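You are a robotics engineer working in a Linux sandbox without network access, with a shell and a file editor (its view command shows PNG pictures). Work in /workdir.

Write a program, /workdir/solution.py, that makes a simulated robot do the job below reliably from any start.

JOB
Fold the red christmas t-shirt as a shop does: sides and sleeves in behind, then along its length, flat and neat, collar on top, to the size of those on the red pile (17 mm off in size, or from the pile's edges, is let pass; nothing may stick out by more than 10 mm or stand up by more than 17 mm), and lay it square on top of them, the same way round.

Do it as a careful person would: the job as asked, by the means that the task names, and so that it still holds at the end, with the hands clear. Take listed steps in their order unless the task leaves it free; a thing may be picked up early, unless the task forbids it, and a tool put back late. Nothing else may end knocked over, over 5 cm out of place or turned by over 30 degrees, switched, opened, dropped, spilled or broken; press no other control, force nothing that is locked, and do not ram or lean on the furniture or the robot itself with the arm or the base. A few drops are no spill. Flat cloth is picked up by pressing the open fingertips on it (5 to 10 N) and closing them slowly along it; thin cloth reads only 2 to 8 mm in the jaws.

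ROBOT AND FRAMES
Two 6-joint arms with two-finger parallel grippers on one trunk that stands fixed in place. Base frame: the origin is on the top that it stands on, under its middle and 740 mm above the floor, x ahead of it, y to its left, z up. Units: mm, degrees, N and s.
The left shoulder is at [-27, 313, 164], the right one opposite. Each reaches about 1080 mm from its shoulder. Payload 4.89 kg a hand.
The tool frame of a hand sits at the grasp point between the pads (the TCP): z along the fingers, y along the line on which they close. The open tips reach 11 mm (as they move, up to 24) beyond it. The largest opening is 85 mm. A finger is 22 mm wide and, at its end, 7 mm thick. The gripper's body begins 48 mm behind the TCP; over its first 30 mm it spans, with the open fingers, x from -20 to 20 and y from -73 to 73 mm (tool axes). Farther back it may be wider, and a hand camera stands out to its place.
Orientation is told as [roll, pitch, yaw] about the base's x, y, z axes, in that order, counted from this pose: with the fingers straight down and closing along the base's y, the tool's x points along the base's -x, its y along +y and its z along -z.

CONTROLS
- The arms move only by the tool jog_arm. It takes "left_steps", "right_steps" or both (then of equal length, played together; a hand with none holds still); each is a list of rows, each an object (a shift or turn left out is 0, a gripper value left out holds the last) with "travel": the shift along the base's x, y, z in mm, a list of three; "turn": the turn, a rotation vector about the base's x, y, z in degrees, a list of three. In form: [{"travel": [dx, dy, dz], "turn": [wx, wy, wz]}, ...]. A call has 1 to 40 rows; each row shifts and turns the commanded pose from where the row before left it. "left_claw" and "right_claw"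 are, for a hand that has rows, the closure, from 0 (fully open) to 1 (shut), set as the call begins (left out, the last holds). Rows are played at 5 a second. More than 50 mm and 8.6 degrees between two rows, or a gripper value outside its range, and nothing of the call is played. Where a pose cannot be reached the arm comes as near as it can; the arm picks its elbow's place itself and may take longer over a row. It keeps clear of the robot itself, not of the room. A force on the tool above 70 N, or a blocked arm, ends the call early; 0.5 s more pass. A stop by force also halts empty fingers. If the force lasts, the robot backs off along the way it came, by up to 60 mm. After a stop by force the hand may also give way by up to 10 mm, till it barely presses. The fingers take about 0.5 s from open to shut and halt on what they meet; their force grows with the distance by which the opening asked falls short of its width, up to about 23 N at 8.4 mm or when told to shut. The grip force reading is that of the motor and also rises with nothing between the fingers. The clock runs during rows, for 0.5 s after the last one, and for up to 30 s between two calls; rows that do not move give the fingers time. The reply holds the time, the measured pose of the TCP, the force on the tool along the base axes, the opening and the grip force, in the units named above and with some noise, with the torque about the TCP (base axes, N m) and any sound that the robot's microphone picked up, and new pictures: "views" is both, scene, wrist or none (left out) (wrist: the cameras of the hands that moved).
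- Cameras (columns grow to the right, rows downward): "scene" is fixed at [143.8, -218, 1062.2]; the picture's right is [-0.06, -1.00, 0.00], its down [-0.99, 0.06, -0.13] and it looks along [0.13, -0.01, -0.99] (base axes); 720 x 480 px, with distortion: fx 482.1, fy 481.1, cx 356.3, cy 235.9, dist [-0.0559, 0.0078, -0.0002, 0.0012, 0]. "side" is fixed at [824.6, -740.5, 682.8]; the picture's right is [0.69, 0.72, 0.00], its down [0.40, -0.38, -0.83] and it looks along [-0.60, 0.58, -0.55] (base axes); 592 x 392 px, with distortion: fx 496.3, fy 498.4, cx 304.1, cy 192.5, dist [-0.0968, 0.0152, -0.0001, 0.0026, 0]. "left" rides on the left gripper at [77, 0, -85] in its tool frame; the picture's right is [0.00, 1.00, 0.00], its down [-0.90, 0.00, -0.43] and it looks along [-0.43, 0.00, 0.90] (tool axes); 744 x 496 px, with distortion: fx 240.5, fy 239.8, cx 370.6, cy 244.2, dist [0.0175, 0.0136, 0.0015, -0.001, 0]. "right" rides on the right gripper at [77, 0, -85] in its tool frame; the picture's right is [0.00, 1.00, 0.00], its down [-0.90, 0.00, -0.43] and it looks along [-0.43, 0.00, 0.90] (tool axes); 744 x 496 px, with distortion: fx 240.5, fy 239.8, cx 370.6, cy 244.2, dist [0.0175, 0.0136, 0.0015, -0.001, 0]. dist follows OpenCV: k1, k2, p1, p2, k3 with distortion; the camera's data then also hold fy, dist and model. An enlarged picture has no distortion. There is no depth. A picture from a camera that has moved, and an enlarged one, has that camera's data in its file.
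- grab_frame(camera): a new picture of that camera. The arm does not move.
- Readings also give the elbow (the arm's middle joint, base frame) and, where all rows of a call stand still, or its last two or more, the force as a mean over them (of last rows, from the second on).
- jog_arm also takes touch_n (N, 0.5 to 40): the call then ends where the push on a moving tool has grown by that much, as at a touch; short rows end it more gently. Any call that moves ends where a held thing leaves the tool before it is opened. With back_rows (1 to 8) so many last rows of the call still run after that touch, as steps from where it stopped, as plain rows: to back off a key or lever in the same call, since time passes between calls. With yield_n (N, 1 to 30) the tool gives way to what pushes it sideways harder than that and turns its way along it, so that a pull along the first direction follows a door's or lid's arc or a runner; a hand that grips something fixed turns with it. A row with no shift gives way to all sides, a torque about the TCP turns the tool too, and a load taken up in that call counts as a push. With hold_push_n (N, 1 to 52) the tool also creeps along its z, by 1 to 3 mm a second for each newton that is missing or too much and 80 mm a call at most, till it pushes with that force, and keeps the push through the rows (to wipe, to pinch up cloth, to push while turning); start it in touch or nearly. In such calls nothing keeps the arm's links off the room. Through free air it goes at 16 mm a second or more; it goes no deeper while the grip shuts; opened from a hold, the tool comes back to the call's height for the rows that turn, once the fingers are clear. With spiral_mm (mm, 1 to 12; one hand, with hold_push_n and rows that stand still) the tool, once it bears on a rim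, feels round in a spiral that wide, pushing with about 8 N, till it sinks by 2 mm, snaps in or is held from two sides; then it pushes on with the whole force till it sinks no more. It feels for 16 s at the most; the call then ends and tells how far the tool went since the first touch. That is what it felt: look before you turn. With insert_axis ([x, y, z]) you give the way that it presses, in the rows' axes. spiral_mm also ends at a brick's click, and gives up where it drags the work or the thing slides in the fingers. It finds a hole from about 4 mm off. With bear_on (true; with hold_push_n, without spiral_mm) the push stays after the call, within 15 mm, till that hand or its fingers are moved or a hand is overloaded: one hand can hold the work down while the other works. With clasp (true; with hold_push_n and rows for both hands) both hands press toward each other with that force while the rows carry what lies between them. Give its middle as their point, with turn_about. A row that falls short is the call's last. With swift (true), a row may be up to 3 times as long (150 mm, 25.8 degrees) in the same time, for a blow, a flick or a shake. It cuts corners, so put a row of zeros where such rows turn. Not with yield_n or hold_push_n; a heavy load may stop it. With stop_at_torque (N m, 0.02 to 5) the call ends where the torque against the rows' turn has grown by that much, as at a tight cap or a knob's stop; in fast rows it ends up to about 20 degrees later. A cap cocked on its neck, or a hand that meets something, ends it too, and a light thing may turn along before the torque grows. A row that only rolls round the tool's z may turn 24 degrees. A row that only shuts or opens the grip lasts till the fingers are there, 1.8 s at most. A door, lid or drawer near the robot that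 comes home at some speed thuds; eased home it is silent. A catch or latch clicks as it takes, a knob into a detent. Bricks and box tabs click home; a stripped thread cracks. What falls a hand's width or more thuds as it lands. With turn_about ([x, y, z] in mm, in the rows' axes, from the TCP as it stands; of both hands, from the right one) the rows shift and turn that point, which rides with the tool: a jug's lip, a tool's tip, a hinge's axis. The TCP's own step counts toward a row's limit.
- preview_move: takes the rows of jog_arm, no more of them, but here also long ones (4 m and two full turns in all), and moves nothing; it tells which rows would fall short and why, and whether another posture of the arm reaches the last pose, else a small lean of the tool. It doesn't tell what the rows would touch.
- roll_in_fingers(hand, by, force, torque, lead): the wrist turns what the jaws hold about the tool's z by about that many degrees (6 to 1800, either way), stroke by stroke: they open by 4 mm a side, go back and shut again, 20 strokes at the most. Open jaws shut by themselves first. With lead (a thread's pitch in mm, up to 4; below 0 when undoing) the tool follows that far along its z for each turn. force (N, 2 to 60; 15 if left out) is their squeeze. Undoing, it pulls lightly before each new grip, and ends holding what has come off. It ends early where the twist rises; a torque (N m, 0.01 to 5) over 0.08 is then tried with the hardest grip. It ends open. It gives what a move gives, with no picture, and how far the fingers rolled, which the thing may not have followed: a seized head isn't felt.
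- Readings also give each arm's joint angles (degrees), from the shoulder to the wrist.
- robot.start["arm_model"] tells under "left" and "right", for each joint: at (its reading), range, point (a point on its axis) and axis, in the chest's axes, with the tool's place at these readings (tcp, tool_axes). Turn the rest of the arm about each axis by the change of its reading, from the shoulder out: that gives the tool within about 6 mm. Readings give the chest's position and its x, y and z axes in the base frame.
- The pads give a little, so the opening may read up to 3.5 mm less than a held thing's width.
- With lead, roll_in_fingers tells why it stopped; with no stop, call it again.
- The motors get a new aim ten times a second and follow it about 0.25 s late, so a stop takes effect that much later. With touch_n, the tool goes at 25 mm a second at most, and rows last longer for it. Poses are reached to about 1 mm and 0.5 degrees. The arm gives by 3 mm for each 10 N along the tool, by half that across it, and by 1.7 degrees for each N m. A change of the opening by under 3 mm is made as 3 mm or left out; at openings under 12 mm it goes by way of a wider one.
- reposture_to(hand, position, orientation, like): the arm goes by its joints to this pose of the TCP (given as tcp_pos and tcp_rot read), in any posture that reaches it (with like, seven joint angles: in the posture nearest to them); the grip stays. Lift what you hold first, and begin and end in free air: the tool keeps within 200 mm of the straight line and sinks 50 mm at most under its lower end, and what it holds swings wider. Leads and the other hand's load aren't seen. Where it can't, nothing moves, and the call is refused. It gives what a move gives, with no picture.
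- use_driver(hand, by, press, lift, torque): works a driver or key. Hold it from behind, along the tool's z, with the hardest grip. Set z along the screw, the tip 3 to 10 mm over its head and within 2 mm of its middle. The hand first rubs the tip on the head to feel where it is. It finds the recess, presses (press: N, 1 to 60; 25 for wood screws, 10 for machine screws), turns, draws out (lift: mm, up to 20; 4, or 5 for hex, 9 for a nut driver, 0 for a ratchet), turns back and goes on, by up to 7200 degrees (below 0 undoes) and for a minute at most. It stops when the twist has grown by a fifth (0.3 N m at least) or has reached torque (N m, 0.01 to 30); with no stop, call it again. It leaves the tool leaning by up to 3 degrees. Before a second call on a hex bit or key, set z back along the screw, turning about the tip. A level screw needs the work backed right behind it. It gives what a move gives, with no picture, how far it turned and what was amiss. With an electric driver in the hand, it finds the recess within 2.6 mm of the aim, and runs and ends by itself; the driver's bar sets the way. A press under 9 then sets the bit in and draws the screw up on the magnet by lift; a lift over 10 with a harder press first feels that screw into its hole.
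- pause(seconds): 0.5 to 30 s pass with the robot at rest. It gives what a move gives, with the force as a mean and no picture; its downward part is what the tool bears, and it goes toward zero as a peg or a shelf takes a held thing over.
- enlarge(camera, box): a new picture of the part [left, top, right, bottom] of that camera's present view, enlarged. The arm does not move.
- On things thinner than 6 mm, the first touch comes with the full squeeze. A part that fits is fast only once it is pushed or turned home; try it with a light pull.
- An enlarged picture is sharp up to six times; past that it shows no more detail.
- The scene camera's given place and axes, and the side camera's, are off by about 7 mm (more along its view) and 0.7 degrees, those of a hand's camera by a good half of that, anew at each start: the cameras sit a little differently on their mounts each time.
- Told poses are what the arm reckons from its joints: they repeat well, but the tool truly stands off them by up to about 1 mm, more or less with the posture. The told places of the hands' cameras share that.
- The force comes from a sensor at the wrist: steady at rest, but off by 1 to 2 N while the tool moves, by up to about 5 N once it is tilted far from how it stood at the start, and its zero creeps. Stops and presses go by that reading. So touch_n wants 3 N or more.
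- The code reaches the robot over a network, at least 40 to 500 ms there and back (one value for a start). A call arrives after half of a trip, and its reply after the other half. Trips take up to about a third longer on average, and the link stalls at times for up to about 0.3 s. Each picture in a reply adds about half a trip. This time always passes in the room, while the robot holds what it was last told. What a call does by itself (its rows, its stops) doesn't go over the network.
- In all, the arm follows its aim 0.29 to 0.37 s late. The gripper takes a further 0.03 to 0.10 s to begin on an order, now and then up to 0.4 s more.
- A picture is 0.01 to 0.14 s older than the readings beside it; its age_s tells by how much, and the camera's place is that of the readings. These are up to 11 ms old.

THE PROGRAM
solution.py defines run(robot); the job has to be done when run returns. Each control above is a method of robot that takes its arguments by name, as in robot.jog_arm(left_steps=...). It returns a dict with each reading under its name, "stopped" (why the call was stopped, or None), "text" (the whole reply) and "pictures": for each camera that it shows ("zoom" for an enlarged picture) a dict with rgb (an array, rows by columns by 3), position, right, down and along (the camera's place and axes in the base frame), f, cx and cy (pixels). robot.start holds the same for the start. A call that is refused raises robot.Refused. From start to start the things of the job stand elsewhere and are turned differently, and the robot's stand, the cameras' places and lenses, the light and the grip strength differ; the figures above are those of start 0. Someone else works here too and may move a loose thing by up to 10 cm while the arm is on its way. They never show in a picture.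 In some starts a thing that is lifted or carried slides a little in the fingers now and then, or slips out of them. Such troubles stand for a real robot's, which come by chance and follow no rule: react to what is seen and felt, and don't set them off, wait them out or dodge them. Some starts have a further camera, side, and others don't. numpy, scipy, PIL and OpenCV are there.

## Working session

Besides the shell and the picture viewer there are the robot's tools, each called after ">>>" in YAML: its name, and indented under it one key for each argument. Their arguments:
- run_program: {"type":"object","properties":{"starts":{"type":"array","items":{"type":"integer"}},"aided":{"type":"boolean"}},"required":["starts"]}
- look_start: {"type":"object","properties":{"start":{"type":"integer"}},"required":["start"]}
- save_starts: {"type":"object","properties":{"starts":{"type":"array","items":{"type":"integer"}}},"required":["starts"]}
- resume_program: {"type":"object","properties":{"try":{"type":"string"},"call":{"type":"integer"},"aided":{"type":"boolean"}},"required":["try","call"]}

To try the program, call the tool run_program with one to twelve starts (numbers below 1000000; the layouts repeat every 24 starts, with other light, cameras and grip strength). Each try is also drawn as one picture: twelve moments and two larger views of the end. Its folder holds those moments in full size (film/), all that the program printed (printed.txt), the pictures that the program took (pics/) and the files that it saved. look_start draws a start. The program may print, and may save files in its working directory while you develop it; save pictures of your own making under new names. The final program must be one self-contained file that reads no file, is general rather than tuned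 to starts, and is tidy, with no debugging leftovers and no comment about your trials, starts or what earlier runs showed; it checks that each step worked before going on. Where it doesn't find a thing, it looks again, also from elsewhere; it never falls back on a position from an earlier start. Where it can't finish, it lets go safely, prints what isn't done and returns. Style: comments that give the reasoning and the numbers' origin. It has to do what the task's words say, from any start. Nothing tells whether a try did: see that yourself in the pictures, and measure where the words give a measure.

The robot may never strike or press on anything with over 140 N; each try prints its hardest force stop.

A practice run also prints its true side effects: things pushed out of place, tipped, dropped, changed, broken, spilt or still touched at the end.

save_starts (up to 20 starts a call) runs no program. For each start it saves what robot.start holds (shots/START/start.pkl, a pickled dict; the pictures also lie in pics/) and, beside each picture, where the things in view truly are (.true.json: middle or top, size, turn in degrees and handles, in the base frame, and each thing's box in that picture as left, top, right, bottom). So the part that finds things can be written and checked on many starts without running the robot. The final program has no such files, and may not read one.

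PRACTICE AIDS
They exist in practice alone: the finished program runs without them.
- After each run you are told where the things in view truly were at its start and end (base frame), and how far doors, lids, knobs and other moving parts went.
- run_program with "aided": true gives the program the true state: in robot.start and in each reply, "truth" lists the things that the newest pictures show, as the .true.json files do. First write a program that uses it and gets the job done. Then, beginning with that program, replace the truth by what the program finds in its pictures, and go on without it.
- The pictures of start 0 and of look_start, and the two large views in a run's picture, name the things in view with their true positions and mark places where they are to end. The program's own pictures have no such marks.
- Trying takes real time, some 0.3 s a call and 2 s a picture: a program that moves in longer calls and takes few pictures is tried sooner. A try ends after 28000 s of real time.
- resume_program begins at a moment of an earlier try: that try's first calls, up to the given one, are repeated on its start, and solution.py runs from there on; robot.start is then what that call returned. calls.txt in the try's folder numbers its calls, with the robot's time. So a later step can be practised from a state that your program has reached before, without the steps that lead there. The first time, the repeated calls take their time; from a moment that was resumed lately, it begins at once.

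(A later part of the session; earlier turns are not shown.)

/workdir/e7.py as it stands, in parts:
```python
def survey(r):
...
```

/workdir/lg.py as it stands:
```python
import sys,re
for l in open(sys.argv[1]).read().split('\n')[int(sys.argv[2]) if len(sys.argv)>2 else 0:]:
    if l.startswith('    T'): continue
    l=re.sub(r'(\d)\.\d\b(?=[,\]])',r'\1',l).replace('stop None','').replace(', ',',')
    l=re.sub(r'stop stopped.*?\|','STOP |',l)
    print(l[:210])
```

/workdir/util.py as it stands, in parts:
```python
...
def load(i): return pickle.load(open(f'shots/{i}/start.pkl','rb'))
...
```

>>> run_program:
  starts: [0,16,40,64,88,112,136]
  aided: true

```text
start 0: the program ran to its end; ended at 57 s after 589 calls; force stops 0; side effects: none; picture: runs/009_start0/film.png
truly, at the start (base frame, mm): red christmas t-shirt middle [228.0, -138.0, 26.0], its own corners (two of the hem, then the upper outer ends) [[211.0, -130.0, 1.0], [241.0, -189.0, 1.0], [260.0, -227.0, 5.0], [167.0, -60.0, 1.0]], the middle of its top edge [220.0, -252.0, 1.0], 24% lying open
truly, at the end (base frame, mm): red christmas t-shirt middle [228.0, -138.0, 26.0], its own corners (two of the hem, then the upper outer ends) [[211.0, -130.0, 1.0], [241.0, -189.0, 1.0], [260.0, -227.0, 5.0], [167.0, -60.0, 1.0]], the middle of its top edge [220.0, -252.0, 1.0], 24% lying open

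start 16: the program crashed; ended at 14 s after 5 calls; force stops 0; side effects: xmas tee is still touched; pressed on wally- with the arm or base; picture: runs/009_start16/film.png
truly, at the start (base frame, mm): red christmas t-shirt middle [257.0, 42.0, 26.0], its own corners (two of the hem, then the upper outer ends) [[276.0, 43.0, 1.0], [222.0, 82.0, 1.0], [187.0, 106.0, 5.0], [347.0, 2.0, 1.0]], the middle of its top edge [210.0, 147.0, 1.0], 24% lying open; folded red t-shirt middle [267.0, -276.0, 31.0], turned -99.0 degrees; folded red t-shirt middle [277.0, -279.0, 10.0], turned -101.0 degrees
truly, at the end (base frame, mm): red christmas t-shirt middle [385.0, 114.0, 11.0], its own corners (two of the hem, then the upper outer ends) [[243.0, -65.0, 9.0], [181.0, 207.0, 7.0], [351.0, 217.0, 1.0], [486.0, -43.0, 9.0]], the middle of its top edge [511.0, 202.0, 4.0], 61% lying open; folded red t-shirt middle [277.0, -279.0, 10.0], turned -101.0 degrees; folded red t-shirt middle [267.0, -276.0, 31.0], turned -99.0 degrees
Traceback (most recent call last):
  File "solution.py", line 120, in run
    r.path(left=[r.up('left',60)+[20,0,0,0,0,0]],right=[r.up('right',60)+[20,0,0,0,0,0]],views='scene')
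    ~~~~~~^^^^^^^^^^^^^^^^^^^^^^^^^^^^^^^^^^^^^^^^^^^^^^^^^^^^^^^^^^^^^^^^^^^^^^^^^^^^^^^^^^^^^^^^^^^^^
  File "solution.py", line 65, in path
    s.call(tag,**{h+'_steps':rows[h][a:a+40] for h in G},**kk)
    ~~~~~~^^^^^^^^^^^^^^^^^^^^^^^^^^^^^^^^^^^^^^^^^^^^^^^^^^^^
  File "solution.py", line 41, in call
    s.last=s.r.jog_arm(**k); s.show(tag+' %.0fs'%(time.time()-t)); return s.last
           ~~~~~~~~~~~^^^^^
Refused: row 1 steps farther than a row can; nothing moved

start 40: the program crashed; ended at 17 s after 5 calls; force stops 0; side effects: xmas tee is still touched; pressed on wally- with the arm or base; picture: runs/009_start40/film.png
truly, at the start (base frame, mm): red christmas t-shirt middle [257.0, 42.0, 26.0], its own corners (two of the hem, then the upper outer ends) [[276.0, 43.0, 1.0], [222.0, 82.0, 1.0], [187.0, 106.0, 5.0], [347.0, 2.0, 1.0]], the middle of its top edge [210.0, 147.0, 1.0], 24% lying open
truly, at the end (base frame, mm): red christmas t-shirt middle [390.0, 116.0, 12.0], its own corners (two of the hem, then the upper outer ends) [[239.0, -67.0, 9.0], [190.0, 213.0, 10.0], [356.0, 214.0, 1.0], [482.0, -36.0, 2.0]], the middle of its top edge [506.0, 208.0, 13.0], 61% lying open; folded red t-shirt middle [277.0, -279.0, 10.0], turned -101.0 degrees; folded red t-shirt middle [267.0, -276.0, 31.0], turned -99.0 degrees
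Traceback (most recent call last):
  File "solution.py", line 120, in run
    r.path(left=[r.up('left',60)+[20,0,0,0,0,0]],right=[r.up('right',60)+[20,0,0,0,0,0]],views='scene')
    ~~~~~~^^^^^^^^^^^^^^^^^^^^^^^^^^^^^^^^^^^^^^^^^^^^^^^^^^^^^^^^^^^^^^^^^^^^^^^^^^^^^^^^^^^^^^^^^^^^^
  File "solution.py", line 65, in path
    s.call(tag,**{h+'_steps':rows[h][a:a+40] for h in G},**kk)
    ~~~~~~^^^^^^^^^^^^^^^^^^^^^^^^^^^^^^^^^^^^^^^^^^^^^^^^^^^^
  File "solution.py", line 41, in call
    s.last=s.r.jog_arm(**k); s.show(tag+' %.0fs'%(time.time()-t)); return s.last
           ~~~~~~~~~~~^^^^^
Refused: row 1 steps farther than a row can; nothing moved

start 64: the program crashed; ended at 16 s after 5 calls; force stops 0; side effects: xmas tee is still touched; pressed on wally- with the arm or base; picture: runs/009_start64/film.png
truly, at the start (base frame, mm): red christmas t-shirt middle [257.0, 42.0, 26.0], its own corners (two of the hem, then the upper outer ends) [[276.0, 43.0, 1.0], [222.0, 82.0, 1.0], [187.0, 106.0, 5.0], [347.0, 2.0, 1.0]], the middle of its top edge [210.0, 147.0, 1.0], 24% lying open; folded red t-shirt middle [267.0, -276.0, 31.0], turned -99.0 degrees; folded red t-shirt middle [277.0, -279.0, 10.0], turned -101.0 degrees
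truly, at the end (base frame, mm): red christmas t-shirt middle [378.0, 111.0, 12.0], its own corners (two of the hem, then the upper outer ends) [[242.0, -73.0, 9.0], [152.0, 190.0, 6.0], [346.0, 228.0, 1.0], [482.0, -46.0, 5.0]], the middle of its top edge [495.0, 208.0, 8.0], 63% lying open; folded red t-shirt middle [277.0, -279.0, 10.0], turned -101.0 degrees; folded red t-shirt middle [267.0, -276.0, 31.0], turned -99.0 degrees
Traceback (most recent call last):
  File "solution.py", line 120, in run
    r.path(left=[r.up('left',60)+[20,0,0,0,0,0]],right=[r.up('right',60)+[20,0,0,0,0,0]],views='scene')
    ~~~~~~^^^^^^^^^^^^^^^^^^^^^^^^^^^^^^^^^^^^^^^^^^^^^^^^^^^^^^^^^^^^^^^^^^^^^^^^^^^^^^^^^^^^^^^^^^^^^
  File "solution.py", line 65, in path
    s.call(tag,**{h+'_steps':rows[h][a:a+40] for h in G},**kk)
    ~~~~~~^^^^^^^^^^^^^^^^^^^^^^^^^^^^^^^^^^^^^^^^^^^^^^^^^^^^
  File "solution.py", line 41, in call
    s.last=s.r.jog_arm(**k); s.show(tag+' %.0fs'%(time.time()-t)); return s.last
           ~~~~~~~~~~~^^^^^
Refused: row 1 steps farther than a row can; nothing moved

start 88: the program crashed; ended at 17 s after 5 calls; force stops 0; side effects: xmas tee is still touched; pressed on wally- with the arm or base; picture: runs/009_start88/film.png
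truly, at the start (base frame, mm): red christmas t-shirt middle [257.0, 42.0, 26.0], its own corners (two of the hem, then the upper outer ends) [[276.0, 43.0, 1.0], [222.0, 82.0, 1.0], [187.0, 106.0, 5.0], [347.0, 2.0, 1.0]], the middle of its top edge [210.0, 147.0, 1.0], 24% lying open; folded red t-shirt middle [267.0, -276.0, 31.0], turned -99.0 degrees; folded red t-shirt middle [277.0, -279.0, 10.0], turned -101.0 degrees
truly, at the end (base frame, mm): red christmas t-shirt middle [381.0, 113.0, 13.0], its own corners (two of the hem, then the upper outer ends) [[241.0, -60.0, 2.0], [163.0, 193.0, 5.0], [356.0, 221.0, 1.0], [482.0, -46.0, 6.0]], the middle of its top edge [501.0, 207.0, 9.0], 63% lying open; folded red t-shirt middle [277.0, -279.0, 10.0], turned -101.0 degrees; folded red t-shirt middle [267.0, -276.0, 31.0], turned -99.0 degrees
Traceback (most recent call last):
  File "solution.py", line 120, in run
    r.path(left=[r.up('left',60)+[20,0,0,0,0,0]],right=[r.up('right',60)+[20,0,0,0,0,0]],views='scene')
    ~~~~~~^^^^^^^^^^^^^^^^^^^^^^^^^^^^^^^^^^^^^^^^^^^^^^^^^^^^^^^^^^^^^^^^^^^^^^^^^^^^^^^^^^^^^^^^^^^^^
  File "solution.py", line 65, in path
    s.call(tag,**{h+'_steps':rows[h][a:a+40] for h in G},**kk)
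    ~~~~~~^^^^^^^^^^^^^^^^^^^^^^^^^^^^^^^^^^^^^^^^^^^^^^^^^^^^
  File "solution.py", line 41, in call
    s.last=s.r.jog_arm(**k); s.show(tag+' %.0fs'%(time.time()-t)); return s.last
           ~~~~~~~~~~~^^^^^
Refused: row 1 steps farther than a row can; nothing moved

start 112: the program crashed; ended at 15 s after 5 calls; force stops 0; side effects: xmas tee is still touched; pressed on wally- with the arm or base; picture: runs/009_start112/film.png
truly, at the start (base frame, mm): red christmas t-shirt middle [257.0, 42.0, 26.0], its own corners (two of the hem, then the upper outer ends) [[276.0, 43.0, 1.0], [222.0, 82.0, 1.0], [187.0, 106.0, 5.0], [347.0, 2.0, 1.0]], the middle of its top edge [210.0, 147.0, 1.0], 24% lying open; folded red t-shirt middle [267.0, -276.0, 31.0], turned -99.0 degrees; folded red t-shirt middle [277.0, -279.0, 10.0], turned -101.0 degrees
truly, at the end (base frame, mm): red christmas t-shirt middle [383.0, 111.0, 11.0], its own corners (two of the hem, then the upper outer ends) [[233.0, -61.0, 6.0], [163.0, 202.0, 5.0], [338.0, 238.0, 1.0], [479.0, -50.0, 7.0]], the middle of its top edge [513.0, 202.0, 14.0], 63% lying open; folded red t-shirt middle [277.0, -279.0, 10.0], turned -101.0 degrees; folded red t-shirt middle [267.0, -276.0, 31.0], turned -99.0 degrees
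Traceback (most recent call last):
  File "solution.py", line 120, in run
    r.path(left=[r.up('left',60)+[20,0,0,0,0,0]],right=[r.up('right',60)+[20,0,0,0,0,0]],views='scene')
    ~~~~~~^^^^^^^^^^^^^^^^^^^^^^^^^^^^^^^^^^^^^^^^^^^^^^^^^^^^^^^^^^^^^^^^^^^^^^^^^^^^^^^^^^^^^^^^^^^^^
  File "solution.py", line 65, in path
    s.call(tag,**{h+'_steps':rows[h][a:a+40] for h in G},**kk)
    ~~~~~~^^^^^^^^^^^^^^^^^^^^^^^^^^^^^^^^^^^^^^^^^^^^^^^^^^^^
  File "solution.py", line 41, in call
    s.last=s.r.jog_arm(**k); s.show(tag+' %.0fs'%(time.time()-t)); return s.last
           ~~~~~~~~~~~^^^^^
Refused: row 1 steps farther than a row can; nothing moved

start 136: the program crashed; ended at 19 s after 7 calls; force stops 0; side effects: xmas tee is still touched; pressed on wally- with the arm or base; picture: runs/009_start136/film.png
truly, at the start (base frame, mm): red christmas t-shirt middle [257.0, 42.0, 26.0], its own corners (two of the hem, then the upper outer ends) [[276.0, 43.0, 1.0], [222.0, 82.0, 1.0], [187.0, 106.0, 5.0], [347.0, 2.0, 1.0]], the middle of its top edge [210.0, 147.0, 1.0], 24% lying open; folded red t-shirt middle [267.0, -276.0, 31.0], turned -99.0 degrees; folded red t-shirt middle [277.0, -279.0, 10.0], turned -101.0 degrees
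truly, at the end (base frame, mm): red christmas t-shirt middle [386.0, 114.0, 12.0], its own corners (two of the hem, then the upper outer ends) [[237.0, -54.0, 4.0], [192.0, 203.0, 2.0], [357.0, 212.0, 1.0], [482.0, -36.0, 4.0]], the middle of its top edge [494.0, 212.0, 11.0], 59% lying open; folded red t-shirt middle [277.0, -279.0, 10.0], turned -101.0 degrees; folded red t-shirt middle [267.0, -276.0, 31.0], turned -99.0 degrees
Traceback (most recent call last):
  File "solution.py", line 125, in run
    r.pinch((C[0]+e*ins+d*16,th),(C[3]+e*(ins+5)-d*12,th+180),op=op,views='wrist')
    ~~~~~~~^^^^^^^^^^^^^^^^^^^^^^^^^^^^^^^^^^^^^^^^^^^^^^^^^^^^^^^^^^^^^^^^^^^^^^^
  File "solution.py", line 73, in pinch
    s.path(**{h:[P(*g[0],80,g[1]),P(*g[0],z+10,g[1]),P(*g[0],z+2,g[1]),P(*g[0],z,g[1])] for h,g in G.items()},**{h+'_claw':1-op/85 for h in G},tag='down',**({'views':views} if views else {}))
    ~~~~~~^^^^^^^^^^^^^^^^^^^^^^^^^^^^^^^^^^^^^^^^^^^^^^^^^^^^^^^^^^^^^^^^^^^^^^^^^^^^^^^^^^^^^^^^^^^^^^^^^^^^^^^^^^^^^^^^^^^^^^^^^^^^^^^^^^^^^^^^^^^^^^^^^^^^^^^^^^^^^^^^^^^^^^^^^^^^^^^^^^^^^
  File "solution.py", line 65, in path
    s.call(tag,**{h+'_steps':rows[h][a:a+40] for h in G},**kk)
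    ~~~~~~^^^^^^^^^^^^^^^^^^^^^^^^^^^^^^^^^^^^^^^^^^^^^^^^^^^^
  File "solution.py", line 41, in call
    s.last=s.r.jog_arm(**k); s.show(tag+' %.0fs'%(time.time()-t)); return s.last
           ~~~~~~~~~~~^^^^^
Refused: row 1 steps farther than a row can; nothing moved
```

```bash
cd /workdir; python3 -c "
import pickle,re
o=pickle.load(open('runs/009_start0/survey.pkl','rb'))
for z in (0,30,80,150,250,350,450):
    print(z,' '.join('%d/%d:%d%s'%(a[1],a[2],a[3],(re.search(r'row \d: (.*?);',a[4]).group(1)[-4:] if a[4] else '')) for a in o if a[0]==z))
"; python3 lg.py runs/009_start16/log.txt; for s in 40 64 88 112 136; do tail -1 runs/009_start$s/log.txt; done; ls runs/009_start16/pics/*.png
```

```text
0 -30/0:407body -15/0:332body 0/0:250body 0/-25:204body 0/25:240body 10/0:194body 20/0:145body 20/-25:141body 20/25:138body 30/0:108body 40/0:82body 55/0:62body
30 -30/0:400body -15/0:315body 0/0:223body 0/-25:210body 0/25:223body 10/0:167body 20/0:138body 20/-25:158body 20/25:125body 30/0:112body 40/0:92body 55/0:89body
80 -30/0:374body -15/0:253body 0/0:194body 0/-25:213body 0/25:174body 10/0:167body 20/0:145body 20/-25:167body 20/25:122body 30/0:125body 40/0:105body 55/0:79body
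150 -30/0:292body -15/0:223body 0/0:187body 0/-25:210body 0/25:128body 10/0:164body 20/0:145body 20/-25:174body 20/25:92body 30/0:128body 40/0:112body 55/0:95body
250 -30/0:266ture -15/0:200ture 0/0:131ture 0/-25:118body 0/25:66ture 10/0:85ture 20/0:43 20/-25:46body 20/25:56body 30/0:43 40/0:43 55/0:43
350 -30/0:266ture -15/0:200ture 0/0:131ture 0/-25:62ture 0/25:66ture 10/0:85ture 20/0:43 20/-25:43 20/25:43 30/0:43 40/0:43 55/0:43
450 -30/0:266ture -15/0:200ture 0/0:131ture 0/-25:62ture 0/25:66ture 10/0:85ture 20/0:43 20/-25:43 20/25:43 30/0:43 40/0:43 55/0:43
down 5s t 4.7 | l [180,141,24] [-0,0,-55] F[0,-0,0] gap 50.4 g0.1 | r [370,8,25] [-0,0,124] F[0,0,1] gap 50.4 g0.0
shut 11s t 6.4 | l [181,141,27] [-0,0,-55] F[1,-0,-0] gap 3.6 g26.7 | r [370,9,28] [0,0,124] F[-0,-0,3] gap 4.4 g16.2
lay1 46s t 12.9 | l [516,232,50] [-20,-0,-90] F[0,-1,0] gap 3.1 g26.8 | r [490,-40,40] [24,0,90] F[2,-1,-1] gap 3.9 g27.0
     ['the left wrist leant on something,up to 243 N','hardest press of base,trunk or arm so far: 167 N','stopped in row 29 (left hand): the arm was blocked (hand on something outside); the commanded pose is no
open 6s t 14.0 | l [516,232,50] [-20,-0,-90] F[0,-1,0] gap 25.2 g0.0 | r [486,-42,45] [21,0,90] F[0,-0,1] gap 24.7 g0.0
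     ['the left wrist leant on something,up to 54 N','hardest press of base,trunk or arm so far: 167 N']

    T [[239.0, -67.0, 9.0], [190.0, 213.0, 10.0], [356.0, 214.0, 1.0], [482.0, -36.0, 2.0]] [506.0, 208.0, 13.0] 0.61 63.0
    T [[242.0, -73.0, 9.0], [152.0, 190.0, 6.0], [346.0, 228.0, 1.0], [482.0, -46.0, 5.0]] [495.0, 208.0, 8.0] 0.63 62.0
    T [[241.0, -60.0, 2.0], [163.0, 193.0, 5.0], [356.0, 221.0, 1.0], [482.0, -46.0, 6.0]] [501.0, 207.0, 9.0] 0.63 61.0
    T [[233.0, -61.0, 6.0], [163.0, 202.0, 5.0], [338.0, 238.0, 1.0], [479.0, -50.0, 7.0]] [513.0, 202.0, 14.0] 0.63 59.0
    T [[237.0, -54.0, 4.0], [192.0, 203.0, 2.0], [357.0, 212.0, 1.0], [482.0, -36.0, 4.0]] [494.0, 212.0, 11.0] 0.59 69.0
runs/009_start16/pics/000_left.png
runs/009_start16/pics/000_right.png
runs/009_start16/pics/000_scene.png
runs/009_start16/pics/000_side.png
```

```bash
cd /workdir && ls && cat lib1.py && cat e7.py && cat util.py mont.py lg.py last.sh
```

```text
e1.py
e2.py
e3.py
e4.py
e5.py
e6.py
e7.py
last.sh
lg.py
lib0.py
lib1.py
mont.py
pics
runs
shots
solution.py
start0
util.py
v
import numpy as np, cv2, time, pickle, os
from scipy.spatial.transform import Rotation as Rot
START=int(os.getcwd().split('start')[-1]) if 'start' in os.getcwd() else 0
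BASE={'left':np.array([60.,420]),'right':np.array([60.,-420])}
def log(*a):
    with open('log.txt','a') as f: print(*a,file=f)
def unit(v): return np.asarray(v,float)/np.linalg.norm(v)
def rpy(r,p,y): return Rot.from_euler('xyz',[r,p,y],degrees=True)
def ori(yaw,lean=(0,0)):
    """lean: vector (deg) in xy toward which the wrist leans"""
    return Rot.from_rotvec([-lean[1],lean[0],0],degrees=True)*Rot.from_euler('z',yaw,degrees=True)
def tool_z(o): return o.apply([0,0,-1])
TIP=24
def P(x,y,z,yaw,lean=(0,0)): return np.array([x,y,z,yaw,*lean],float)
def pose(h,w):
    """w = tip xyz,yaw,lean -> tcp pos, rot with automatic lean away from the own base"""
    lean=w[4:6].copy(); d=unit(w[:2]-BASE[h])
    for i in range(60):
        o=ori(w[3],lean); W=w[:3]-tool_z(o)*(242+TIP)
        if np.linalg.norm(W[:2]-BASE[h])>=272: break
        lean=lean+d
    return w[:3]-tool_z(o)*TIP,o
class R:
    def __init__(s,robot):
        s.r=robot; s.last=robot.start; s.w={}
        for h in BASE:
            o=s.rot(h); z=tool_z(o); t=np.degrees(np.arccos(min(1,-z[2]))); lean=-unit(z[:2]+1e-9)*t
            yaw=(ori(0,lean).inv()*o).as_rotvec(degrees=True)[2]
            s.w[h]=P(*(s.pos(h)+z*TIP),yaw,lean)
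    def pos(s,h): return np.array(s.last[h+'_tcp_pos'],float)
    def rot(s,h): return rpy(*s.last[h+'_tcp_rot'])
    def show(s,tag=''):
        l=s.last
        log(tag,'t',l['time_s'],*[f"| {h[0]} {l[h+'_tcp_pos']} {l[h+'_tcp_rot']} F{l[h+'_wrist_force']} gap {l[h+'_finger_gap']} g{l[h+'_grip_force']}" for h in ('left','right')])
        ex=[x for x in l['text'].split('\n') if not x.startswith(('left_','right_','chest','time_s','left joints','right joints','stops so'))]
        if ex: log('    ',ex)
        if l.get('truth'):
            t=l['truth'][0]; log('    T',t.get('own_corners'),t.get('neck'),t.get('lies_open'),t.get('top_z'))
    def call(s,tag='',**k):
        t=time.time()
        s.last=s.r.jog_arm(**k); s.show(tag+' %.0fs'%(time.time()-t)); return s.last
    def path(s,left=None,right=None,v=45,w=8,still=0,tag='',**k):
        G={h:g for h,g in (('left',left),('right',right)) if g is not None}
        cur={h:(s.pos(h),s.rot(h)) for h in G}; rows={h:[] for h in G}
        for i in range(len(next(iter(G.values())))):
            n=1
            while True:
                new={};ok=True
                for h,g in G.items():
                    c=cur[h];rr=[]
                    for j in range(1,n+1):
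                        q=pose(h,s.w[h]+(g[i]-s.w[h])*j/n)
                        dp=q[0]-c[0]; dr=(q[1]*c[1].inv()).as_rotvec(degrees=True); c=q
                        if np.linalg.norm(dp)>v or np.linalg.norm(dr)>w: ok=False
                        rr.append({'travel':dp.tolist(),'turn':dr.tolist()})
                    new[h]=(rr,c)
                if ok or n>80: break
                n+=1
            for h in G: rows[h]+=new[h][0]; cur[h]=new[h][1]; s.w[h]=G[h][i].copy()
        for h in G: rows[h]+=[{}]*still
        N=len(rows[h]); views=k.pop('views',None)
        for a in range(0,N,40):
            kk=dict(k)
            if views and a+40>=N: kk['views']=views
            s.call(tag,**{h+'_steps':rows[h][a:a+40] for h in G},**kk)
        for h in G: s.w[h][:3]=s.pos(h)+tool_z(s.rot(h))*TIP
        return s.last
    def T(s):
        t=s.last['truth'][0]; return np.array(t['own_corners'])[:,:2],np.array(t['neck'])[:2]
    def up(s,h,dz): return s.w[h]+[0,0,dz,0,0,0]
    def pinch(s,left=None,right=None,op=40,z=-1.,views=None):
        G={h:g for h,g in (('left',left),('right',right)) if g is not None}
        s.path(**{h:[P(*g[0],80,g[1]),P(*g[0],z+10,g[1]),P(*g[0],z+2,g[1]),P(*g[0],z,g[1])] for h,g in G.items()},**{h+'_claw':1-op/85 for h in G},tag='down',**({'views':views} if views else {}))
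        s.call('shut',**{h+'_steps':[{'travel':[0,0,1]}]*2 for h in G},**{h+'_claw':1 for h in G},**({'views':views} if views else {}))
        for h in G: s.w[h][2]+=2
    def release(s,*hs,op=25,**k):
        s.call('open',**{h+'_steps':[{}] for h in hs},**{h+'_claw':1-op/85 for h in hs},**k)
    def zoom(s,c,half=220,cam='side'):
        p=s.r.start['pictures'].get(cam) or CAMS[cam]; X=np.array([*c,20])[:3]-p['position']; z=X@p['along']
        u=p['cx']+p['f']*(X@p['right'])/z; v=p['cy']+p['f']*(X@p['down'])/z; d=half*p['f']/z; H,W=p['rgb'].shape[:2]
        try: s.r.enlarge(camera=cam,box=[int(max(0,u-d)),int(max(0,v-d*.67)),int(min(W,u+d)),int(min(H,v+d*.67))])
        except Exception as e: log('zoom',e)
    def look(s,h,x,y,z=330):
        o='right' if h=='left' else 'left'; sg=1 if o=='left' else -1
        s.path(**{h:[s.up(h,70),P(x,y,z,0,(15,0))],o:[s.up(o,70),P(400,sg*400,300,s.w[o][3])]},tag='look')
        s.call(**{h+'_steps':[{}]*2,h+'_claw':0},views='wrist')
def survey(r):
    r.path(left=[P(450,500,350,0)],right=[P(450,-330,300,0)])
    out=[]
    for z in (0,30,80,150,250,350,450):
        for tilt in (-30,-15,0,10,20,30,40,55):
          for side in (0,-25,25):
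            if side and tilt not in (0,20): continue
            d=unit([.8,.6]); lean=d*tilt+np.array([-d[1],d[0]])*side; o=ori(37+90 if 0 else 37,lean)
            def ok(rad):
                p0=np.array([*(BASE['right']+d*480),z])-tool_z(o)*TIP; p1=np.array([*(BASE['right']+d*rad),z])-tool_z(o)*TIP
                t=r.r.preview_move(right_steps=[{'travel':(p0-r.pos('right')).tolist(),'turn':(o*r.rot('right').inv()).as_rotvec(degrees=True).tolist()},{'travel':(p1-p0).tolist()}])['text']
                return t.startswith('every'),t
            lo,hi=40,460;txt=''
            for i in range(7):
                m=(lo+hi)/2; g,t=ok(m)
                if g: hi=m
                else: lo=m;txt=t
            out.append((z,tilt,side,hi,txt))
    pickle.dump(out,open('survey.pkl','wb'))
def run(robot):
    r=R(robot); t0=time.time()
    if START==0: return survey(r)
    var=(START-16)//24
    t=robot.start['truth'][0]
    c=np.array(t['centre'][:2]); n=np.array(t['neck'][:2])
    a=np.arctan2(*(n-c)[::-1])-np.arctan2(113,21)
    M=np.array([[np.cos(a),-np.sin(a)],[np.sin(a),np.cos(a)]])
    p1=c+M@(np.array([220,235])-[227,110]); p2=c+M@(np.array([300,18])-[227,110])
    ya=np.degrees(a)
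    r.pinch((p1,ya-90),(p2,ya+90),op=50,z=1)
    W=[(250,430),(140,400),(150,335),(300,245),(450,65)]
    r.path(left=[P(x,220,z,-90) for x,z in W]+[P(540,240,10,-90,(30,0))],right=[P(x,-55,z,90) for x,z in W]+[P(490,-36,10,90,(30,0))],left_claw=1,right_claw=1,tag='lay1')
    r.release('left','right')
    r.path(left=[r.up('left',60)+[20,0,0,0,0,0]],right=[r.up('right',60)+[20,0,0,0,0,0]],views='scene')
    C,N=r.T()
    op=[40,40,30,30,50,50][var]; ins=[8,8,6,6,8,8][var]; lean=[35,0,35,0,35,0][var]
    e=unit(C[1]-C[0]); d=np.array([e[1],-e[0]]); th=np.degrees(np.arctan2(d[1],d[0]))
    r.path(left=[P(260,50,100,th)],right=[P(500,-50,100,th+180)])
    r.pinch((C[0]+e*ins+d*16,th),(C[3]+e*(ins+5)-d*12,th+180),op=op,views='wrist')
    r.path(left=[r.up('left',150),P(500,270,470,-90)],right=[r.up('right',150),P(500,0,500,90)],left_claw=1,right_claw=1,tag='lift')
    r.path(left=[P(500,300,470,-90)],right=[P(500,-60,510,90)],v=6,touch_n=3,tag='stretch'); r.zoom((500,130,300),350)
    a,b=r.w['left'][1]-2,r.w['right'][1]+2
    xf=230; lh=70-ins-op/2+10; ls=153-ins-op/2+5
    L=[P(570,a,420,-90),P(540,a,330,-90),P(400,a,200,-90),P(xf+40,a,70,-90)]
    Q=[P(570,b,470,90),P(520,b,385,90),P(370,b,255,90),P(xf-10,b,130,90)]
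    for al in (135,100,65,35,0):
        s_,c_=np.sin(np.radians(al)),np.cos(np.radians(al)); k=(1-al/135)*lean
        L.append(P(xf+lh*c_-10*(1-al/135),a,10+lh*s_*.9,-90,(k,0))); Q.append(P(xf+ls*c_-10*(1-al/135),b,10+ls*s_*.9,90,(k,0)))
    r.path(left=L,right=Q,tag='lay2'); r.zoom((380,80))
    r.release('left','right')
    r.path(left=[r.w['left']+[30,0,8,0,0,0]],right=[r.w['right']+[30,0,8,0,0,0]],v=15)
    r.look('left',480,80); r.zoom((380,80))
    C,N=r.T()
    r.pinch((C[1]+[-ins,-16],-90),(C[2]+[-ins-5,12],90),op=op,views='wrist')
    x2=xf+185; L=[];Q=[]; a,b=r.w['left'][1],r.w['right'][1]
    lh=C[1][0]-x2-ins-op/2+10; ls=C[2][0]-x2-ins-op/2+5
    for al in (25,55,90,125,155,180):
        s_,c_=np.sin(np.radians(al)),np.cos(np.radians(al)); k=-al/180*lean*.7
        L.append(P(x2+lh*c_+10*al/180,a,10+lh*s_*.85,-90,(k,0))); Q.append(P(x2+ls*c_+10*al/180,b,12+ls*s_*.85,90,(k,0)))
    r.path(left=L,right=Q,tag='fold2',left_claw=1,right_claw=1); r.zoom((380,80))
    r.release('left','right')
    r.path(left=[r.w['left']+[-30,0,8,0,0,0]],right=[r.w['right']+[-30,0,8,0,0,0]],v=15)
    r.look('left',430,80,280); r.zoom((330,80))
    log(time.time()-t0)
import pickle,json,cv2,numpy as np
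def load(i): return pickle.load(open(f'shots/{i}/start.pkl','rb'))
def loadpic(base):
    p=json.load(open(base+'.json')); p={k:(np.array(v) if isinstance(v,list) else v) for k,v in p.items()}
    p['rgb']=cv2.imread(base+'.png')[:,:,::-1].copy(); return p
def proj(p,X):
    X=np.asarray(X,float)-p['position']
    z=X@p['along']; z=np.where(z<1,1,z); x=X@p['right']/z; y=X@p['down']/z
    k1,k2,p1,p2,k3=p.get('dist',np.zeros(5)); r2=np.minimum(x*x+y*y,6); d=1+k1*r2+k2*r2*r2+k3*r2**3
    xd=x*d+2*p1*x*y+p2*(r2+2*x*x); yd=y*d+p1*(r2+2*y*y)+2*p2*x*y
    return np.stack([p['f']*xd+p['cx'],p.get('fy',p['f'])*yd+p['cy']],-1)
def ortho(p,x0=-450,x1=750,y0=-750,y1=750,s=2.5,z=0):
    xs=np.arange(x1,x0,-s); ys=np.arange(y1,y0,-s)
    X,Y=np.meshgrid(xs,ys,indexing='ij'); uv=proj(p,np.stack([X,Y,np.full_like(X,z)],-1)).astype(np.float32)
    return cv2.remap(p['rgb'][:,:,::-1],uv[...,0],uv[...,1],cv2.INTER_LINEAR)
def gridded(p,x0,x1,y0,y1,s=0.7,z=0,step=50,gain=1.0):
    im=ortho(p,x0,x1,y0,y1,s,z); im=np.clip(im*gain,0,255).astype(np.uint8); ov=im.copy()
    for x in range(int(np.ceil(x0/step))*step,int(x1),step): cv2.line(ov,(0,int((x1-x)/s)),(4000,int((x1-x)/s)),(0,255,0),1); cv2.putText(im,str(x),(0,int((x1-x)/s)),0,.5,(255,0,0))
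    for y in range(int(np.ceil(y0/step))*step,int(y1),step): cv2.line(ov,(int((y1-y)/s),0),(int((y1-y)/s),4000),(0,255,0),1); cv2.putText(im,str(y),(int((y1-y)/s),15),0,.5,(255,0,0))
    return cv2.addWeighted(im,.75,ov,.25,0)
import sys,cv2,numpy as np
def mont(files,out,cols=4,w=480,labels=None):
    ims=[]
    for i,f in enumerate(files):
        im=cv2.imread(f) if isinstance(f,str) else f
        h=int(im.shape[0]*w/im.shape[1]); im=cv2.resize(im,(w,h),interpolation=cv2.INTER_AREA)
        cv2.putText(im,labels[i] if labels else (f[-34:] if isinstance(f,str) else str(i)),(3,14),0,0.45,(0,255,255),1)
        ims.append(im)
    H=max(i.shape[0] for i in ims)
    ims=[np.pad(i,((0,H-i.shape[0]),(0,0),(0,0))) for i in ims]
    while len(ims)%cols: ims.append(np.zeros_like(ims[0]))
    cv2.imwrite(out,np.vstack([np.hstack(ims[i:i+cols]) for i in range(0,len(ims),cols)]))
if __name__=='__main__':
    mont(sys.argv[4:],sys.argv[1],int(sys.argv[2]),int(sys.argv[3]))
import sys,re
for l in open(sys.argv[1]).read().split('\n')[int(sys.argv[2]) if len(sys.argv)>2 else 0:]:
    if l.startswith('    T'): continue
    l=re.sub(r'(\d)\.\d\b(?=[,\]])',r'\1',l).replace('stop None','').replace(', ',',')
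    l=re.sub(r'stop stopped.*?\|','STOP |',l)
    print(l[:210])
#!/bin/bash
# newest run dir (optionally matching $1)
ls -d /workdir/runs/*$1 | tail -1
```

View /workdir/start0/pics/000_scene.png

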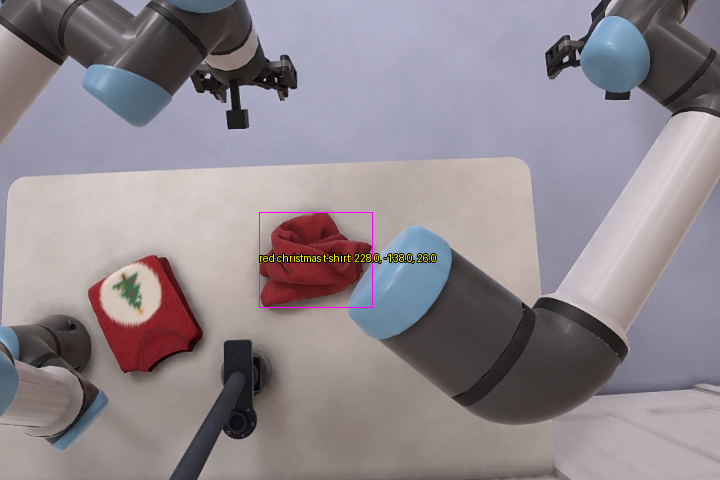

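View /workdir/runs/008_start20/pics/020_left.png

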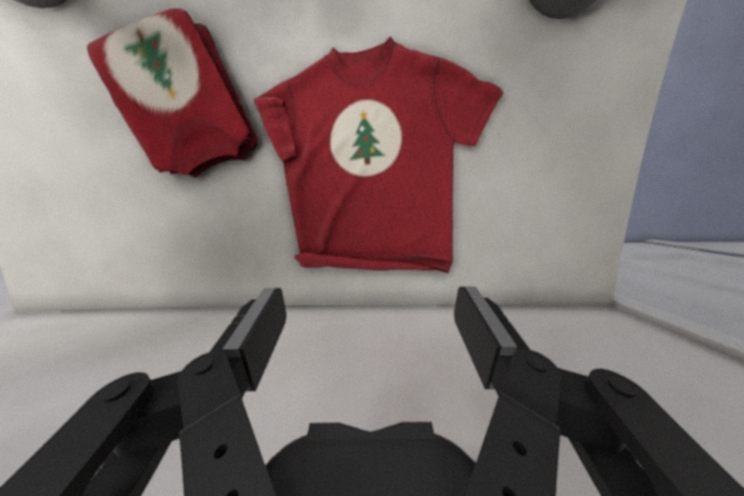

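```bash
cd /workdir && ls runs && python3 lg.py runs/009_start16/log.txt | head -40; python3 - <<'E'
from util import *
s=load(16)
print(s.keys())
print(s['arm_model']['left'])
print(json.load(open('shots/16/pics/000_scene.true.json')) if True else 0)
E
```

```text
003_start8
004_start8
004_start9
005_start0
005_start16
005_start20
006_start16
007_start16
007_start20
008_start14
008_start16
008_start20
008_start8
009_start0
009_start112
009_start136
009_start16
009_start40
009_start64
009_start88
down 5s t 4.7 | l [180,141,24] [-0,0,-55] F[0,-0,0] gap 50.4 g0.1 | r [370,8,25] [-0,0,124] F[0,0,1] gap 50.4 g0.0
shut 11s t 6.4 | l [181,141,27] [-0,0,-55] F[1,-0,-0] gap 3.6 g26.7 | r [370,9,28] [0,0,124] F[-0,-0,3] gap 4.4 g16.2
lay1 46s t 12.9 | l [516,232,50] [-20,-0,-90] F[0,-1,0] gap 3.1 g26.8 | r [490,-40,40] [24,0,90] F[2,-1,-1] gap 3.9 g27.0
     ['the left wrist leant on something,up to 243 N','hardest press of base,trunk or arm so far: 167 N','stopped in row 29 (left hand): the arm was blocked (hand on something outside); the commanded pose is no
open 6s t 14.0 | l [516,232,50] [-20,-0,-90] F[0,-1,0] gap 25.2 g0.0 | r [486,-42,45] [21,0,90] F[0,-0,1] gap 24.7 g0.0
     ['the left wrist leant on something,up to 54 N','hardest press of base,trunk or arm so far: 167 N']

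dict_keys(['stopped', 'text', 'time_s', 'left_tcp_pos', 'left_tcp_rot', 'left_wrist_force', 'left_wrist_torque', 'left_finger_gap', 'left_grip_force', 'left_joint angles', 'left_elbow', 'right_tcp_pos', 'right_tcp_rot', 'right_wrist_force', 'right_wrist_torque', 'right_finger_gap', 'right_grip_force', 'right_joint angles', 'right_elbow', 'chest position', 'chest axes', 'pictures', 'arm_model'])
{'at': [-0.16, -9.55, 0.0, 101.94, 92.41, 89.96, -0.19], 'range': [[-170.0, 170.0], [-95.0, 112.0], [0.0, 0.0], [2.0, 164.0], [-66.0, 273.0], [-170.0, 170.0], [-175.0, 175.0]], 'point': [[60.0, 420.0, 0.0], [60.4, 282.0, 0.0], [60.4, 282.0, 0.0], [-10.5, 412.8, 419.1], [381.2, 413.9, 402.8], [381.5, 286.9, 402.8], [481.6, 287.1, 302.8]], 'axis': [[0.0, 0.0, -1.0], [-0.0028, 1.0, 0.0], [0.0, 0.0, 0.0], [-0.0028, 1.0, 0.0], [0.0028, -1.0, 0.0], [1.0, 0.0028, 0.0004], [-0.0004, 0.0007, 1.0]], 'slides': [False, False, False, False, False, False, False], 'tcp': [481.6, 287.0, 160.8], 'tool_axes': [[-1.0, 0.0005, -0.0004], [0.0005, 1.0, -0.0007], [0.0004, -0.0007, -1.0]]}
{'time_s': 0.0, 'things': [{'name': 'red christmas t-shirt', 'centre': [257.0, 42.0, 26.0], 'corners': [[141.0, 29.0, 5.0], [232.0, -55.0, 31.0], [385.0, -1.0, 7.0], [244.0, 156.0, 8.0]], 'top_z': 73.0, 'own_corners': [[276.0, 43.0, 1.0], [222.0, 82.0, 1.0], [187.0, 106.0, 5.0], [347.0, 2.0, 1.0]], 'lies_open': 0.24, 'neck': [210.0, 147.0, 1.0], 'box': [284, 232, 370, 309]}, {'name': 'folded red t-shirt', 'centre': [267.0, -276.0, 31.0], 'size': [189.0, 229.0, 21.0], 'yaw': -99.0, 'tilt': 0, 'foot_top_z': [21.0, 42.0], 'box': [396, 264, 485, 358]}, {'name': 'folded red t-shirt', 'centre': [277.0, -279.0, 10.0], 'size': [189.0, 229.0, 21.0], 'yaw': -101.0, 'tilt': 0, 'foot_top_z': [-2.0, 22.0], 'box': [394, 261, 473, 324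]}]}
```

```bash
cd /workdir && python3 mont.py v/m.png 6 330 $(for i in $(seq 0 23); do echo shots/$i/pics/000_scene.png; done)
```

```text
(no output)
```

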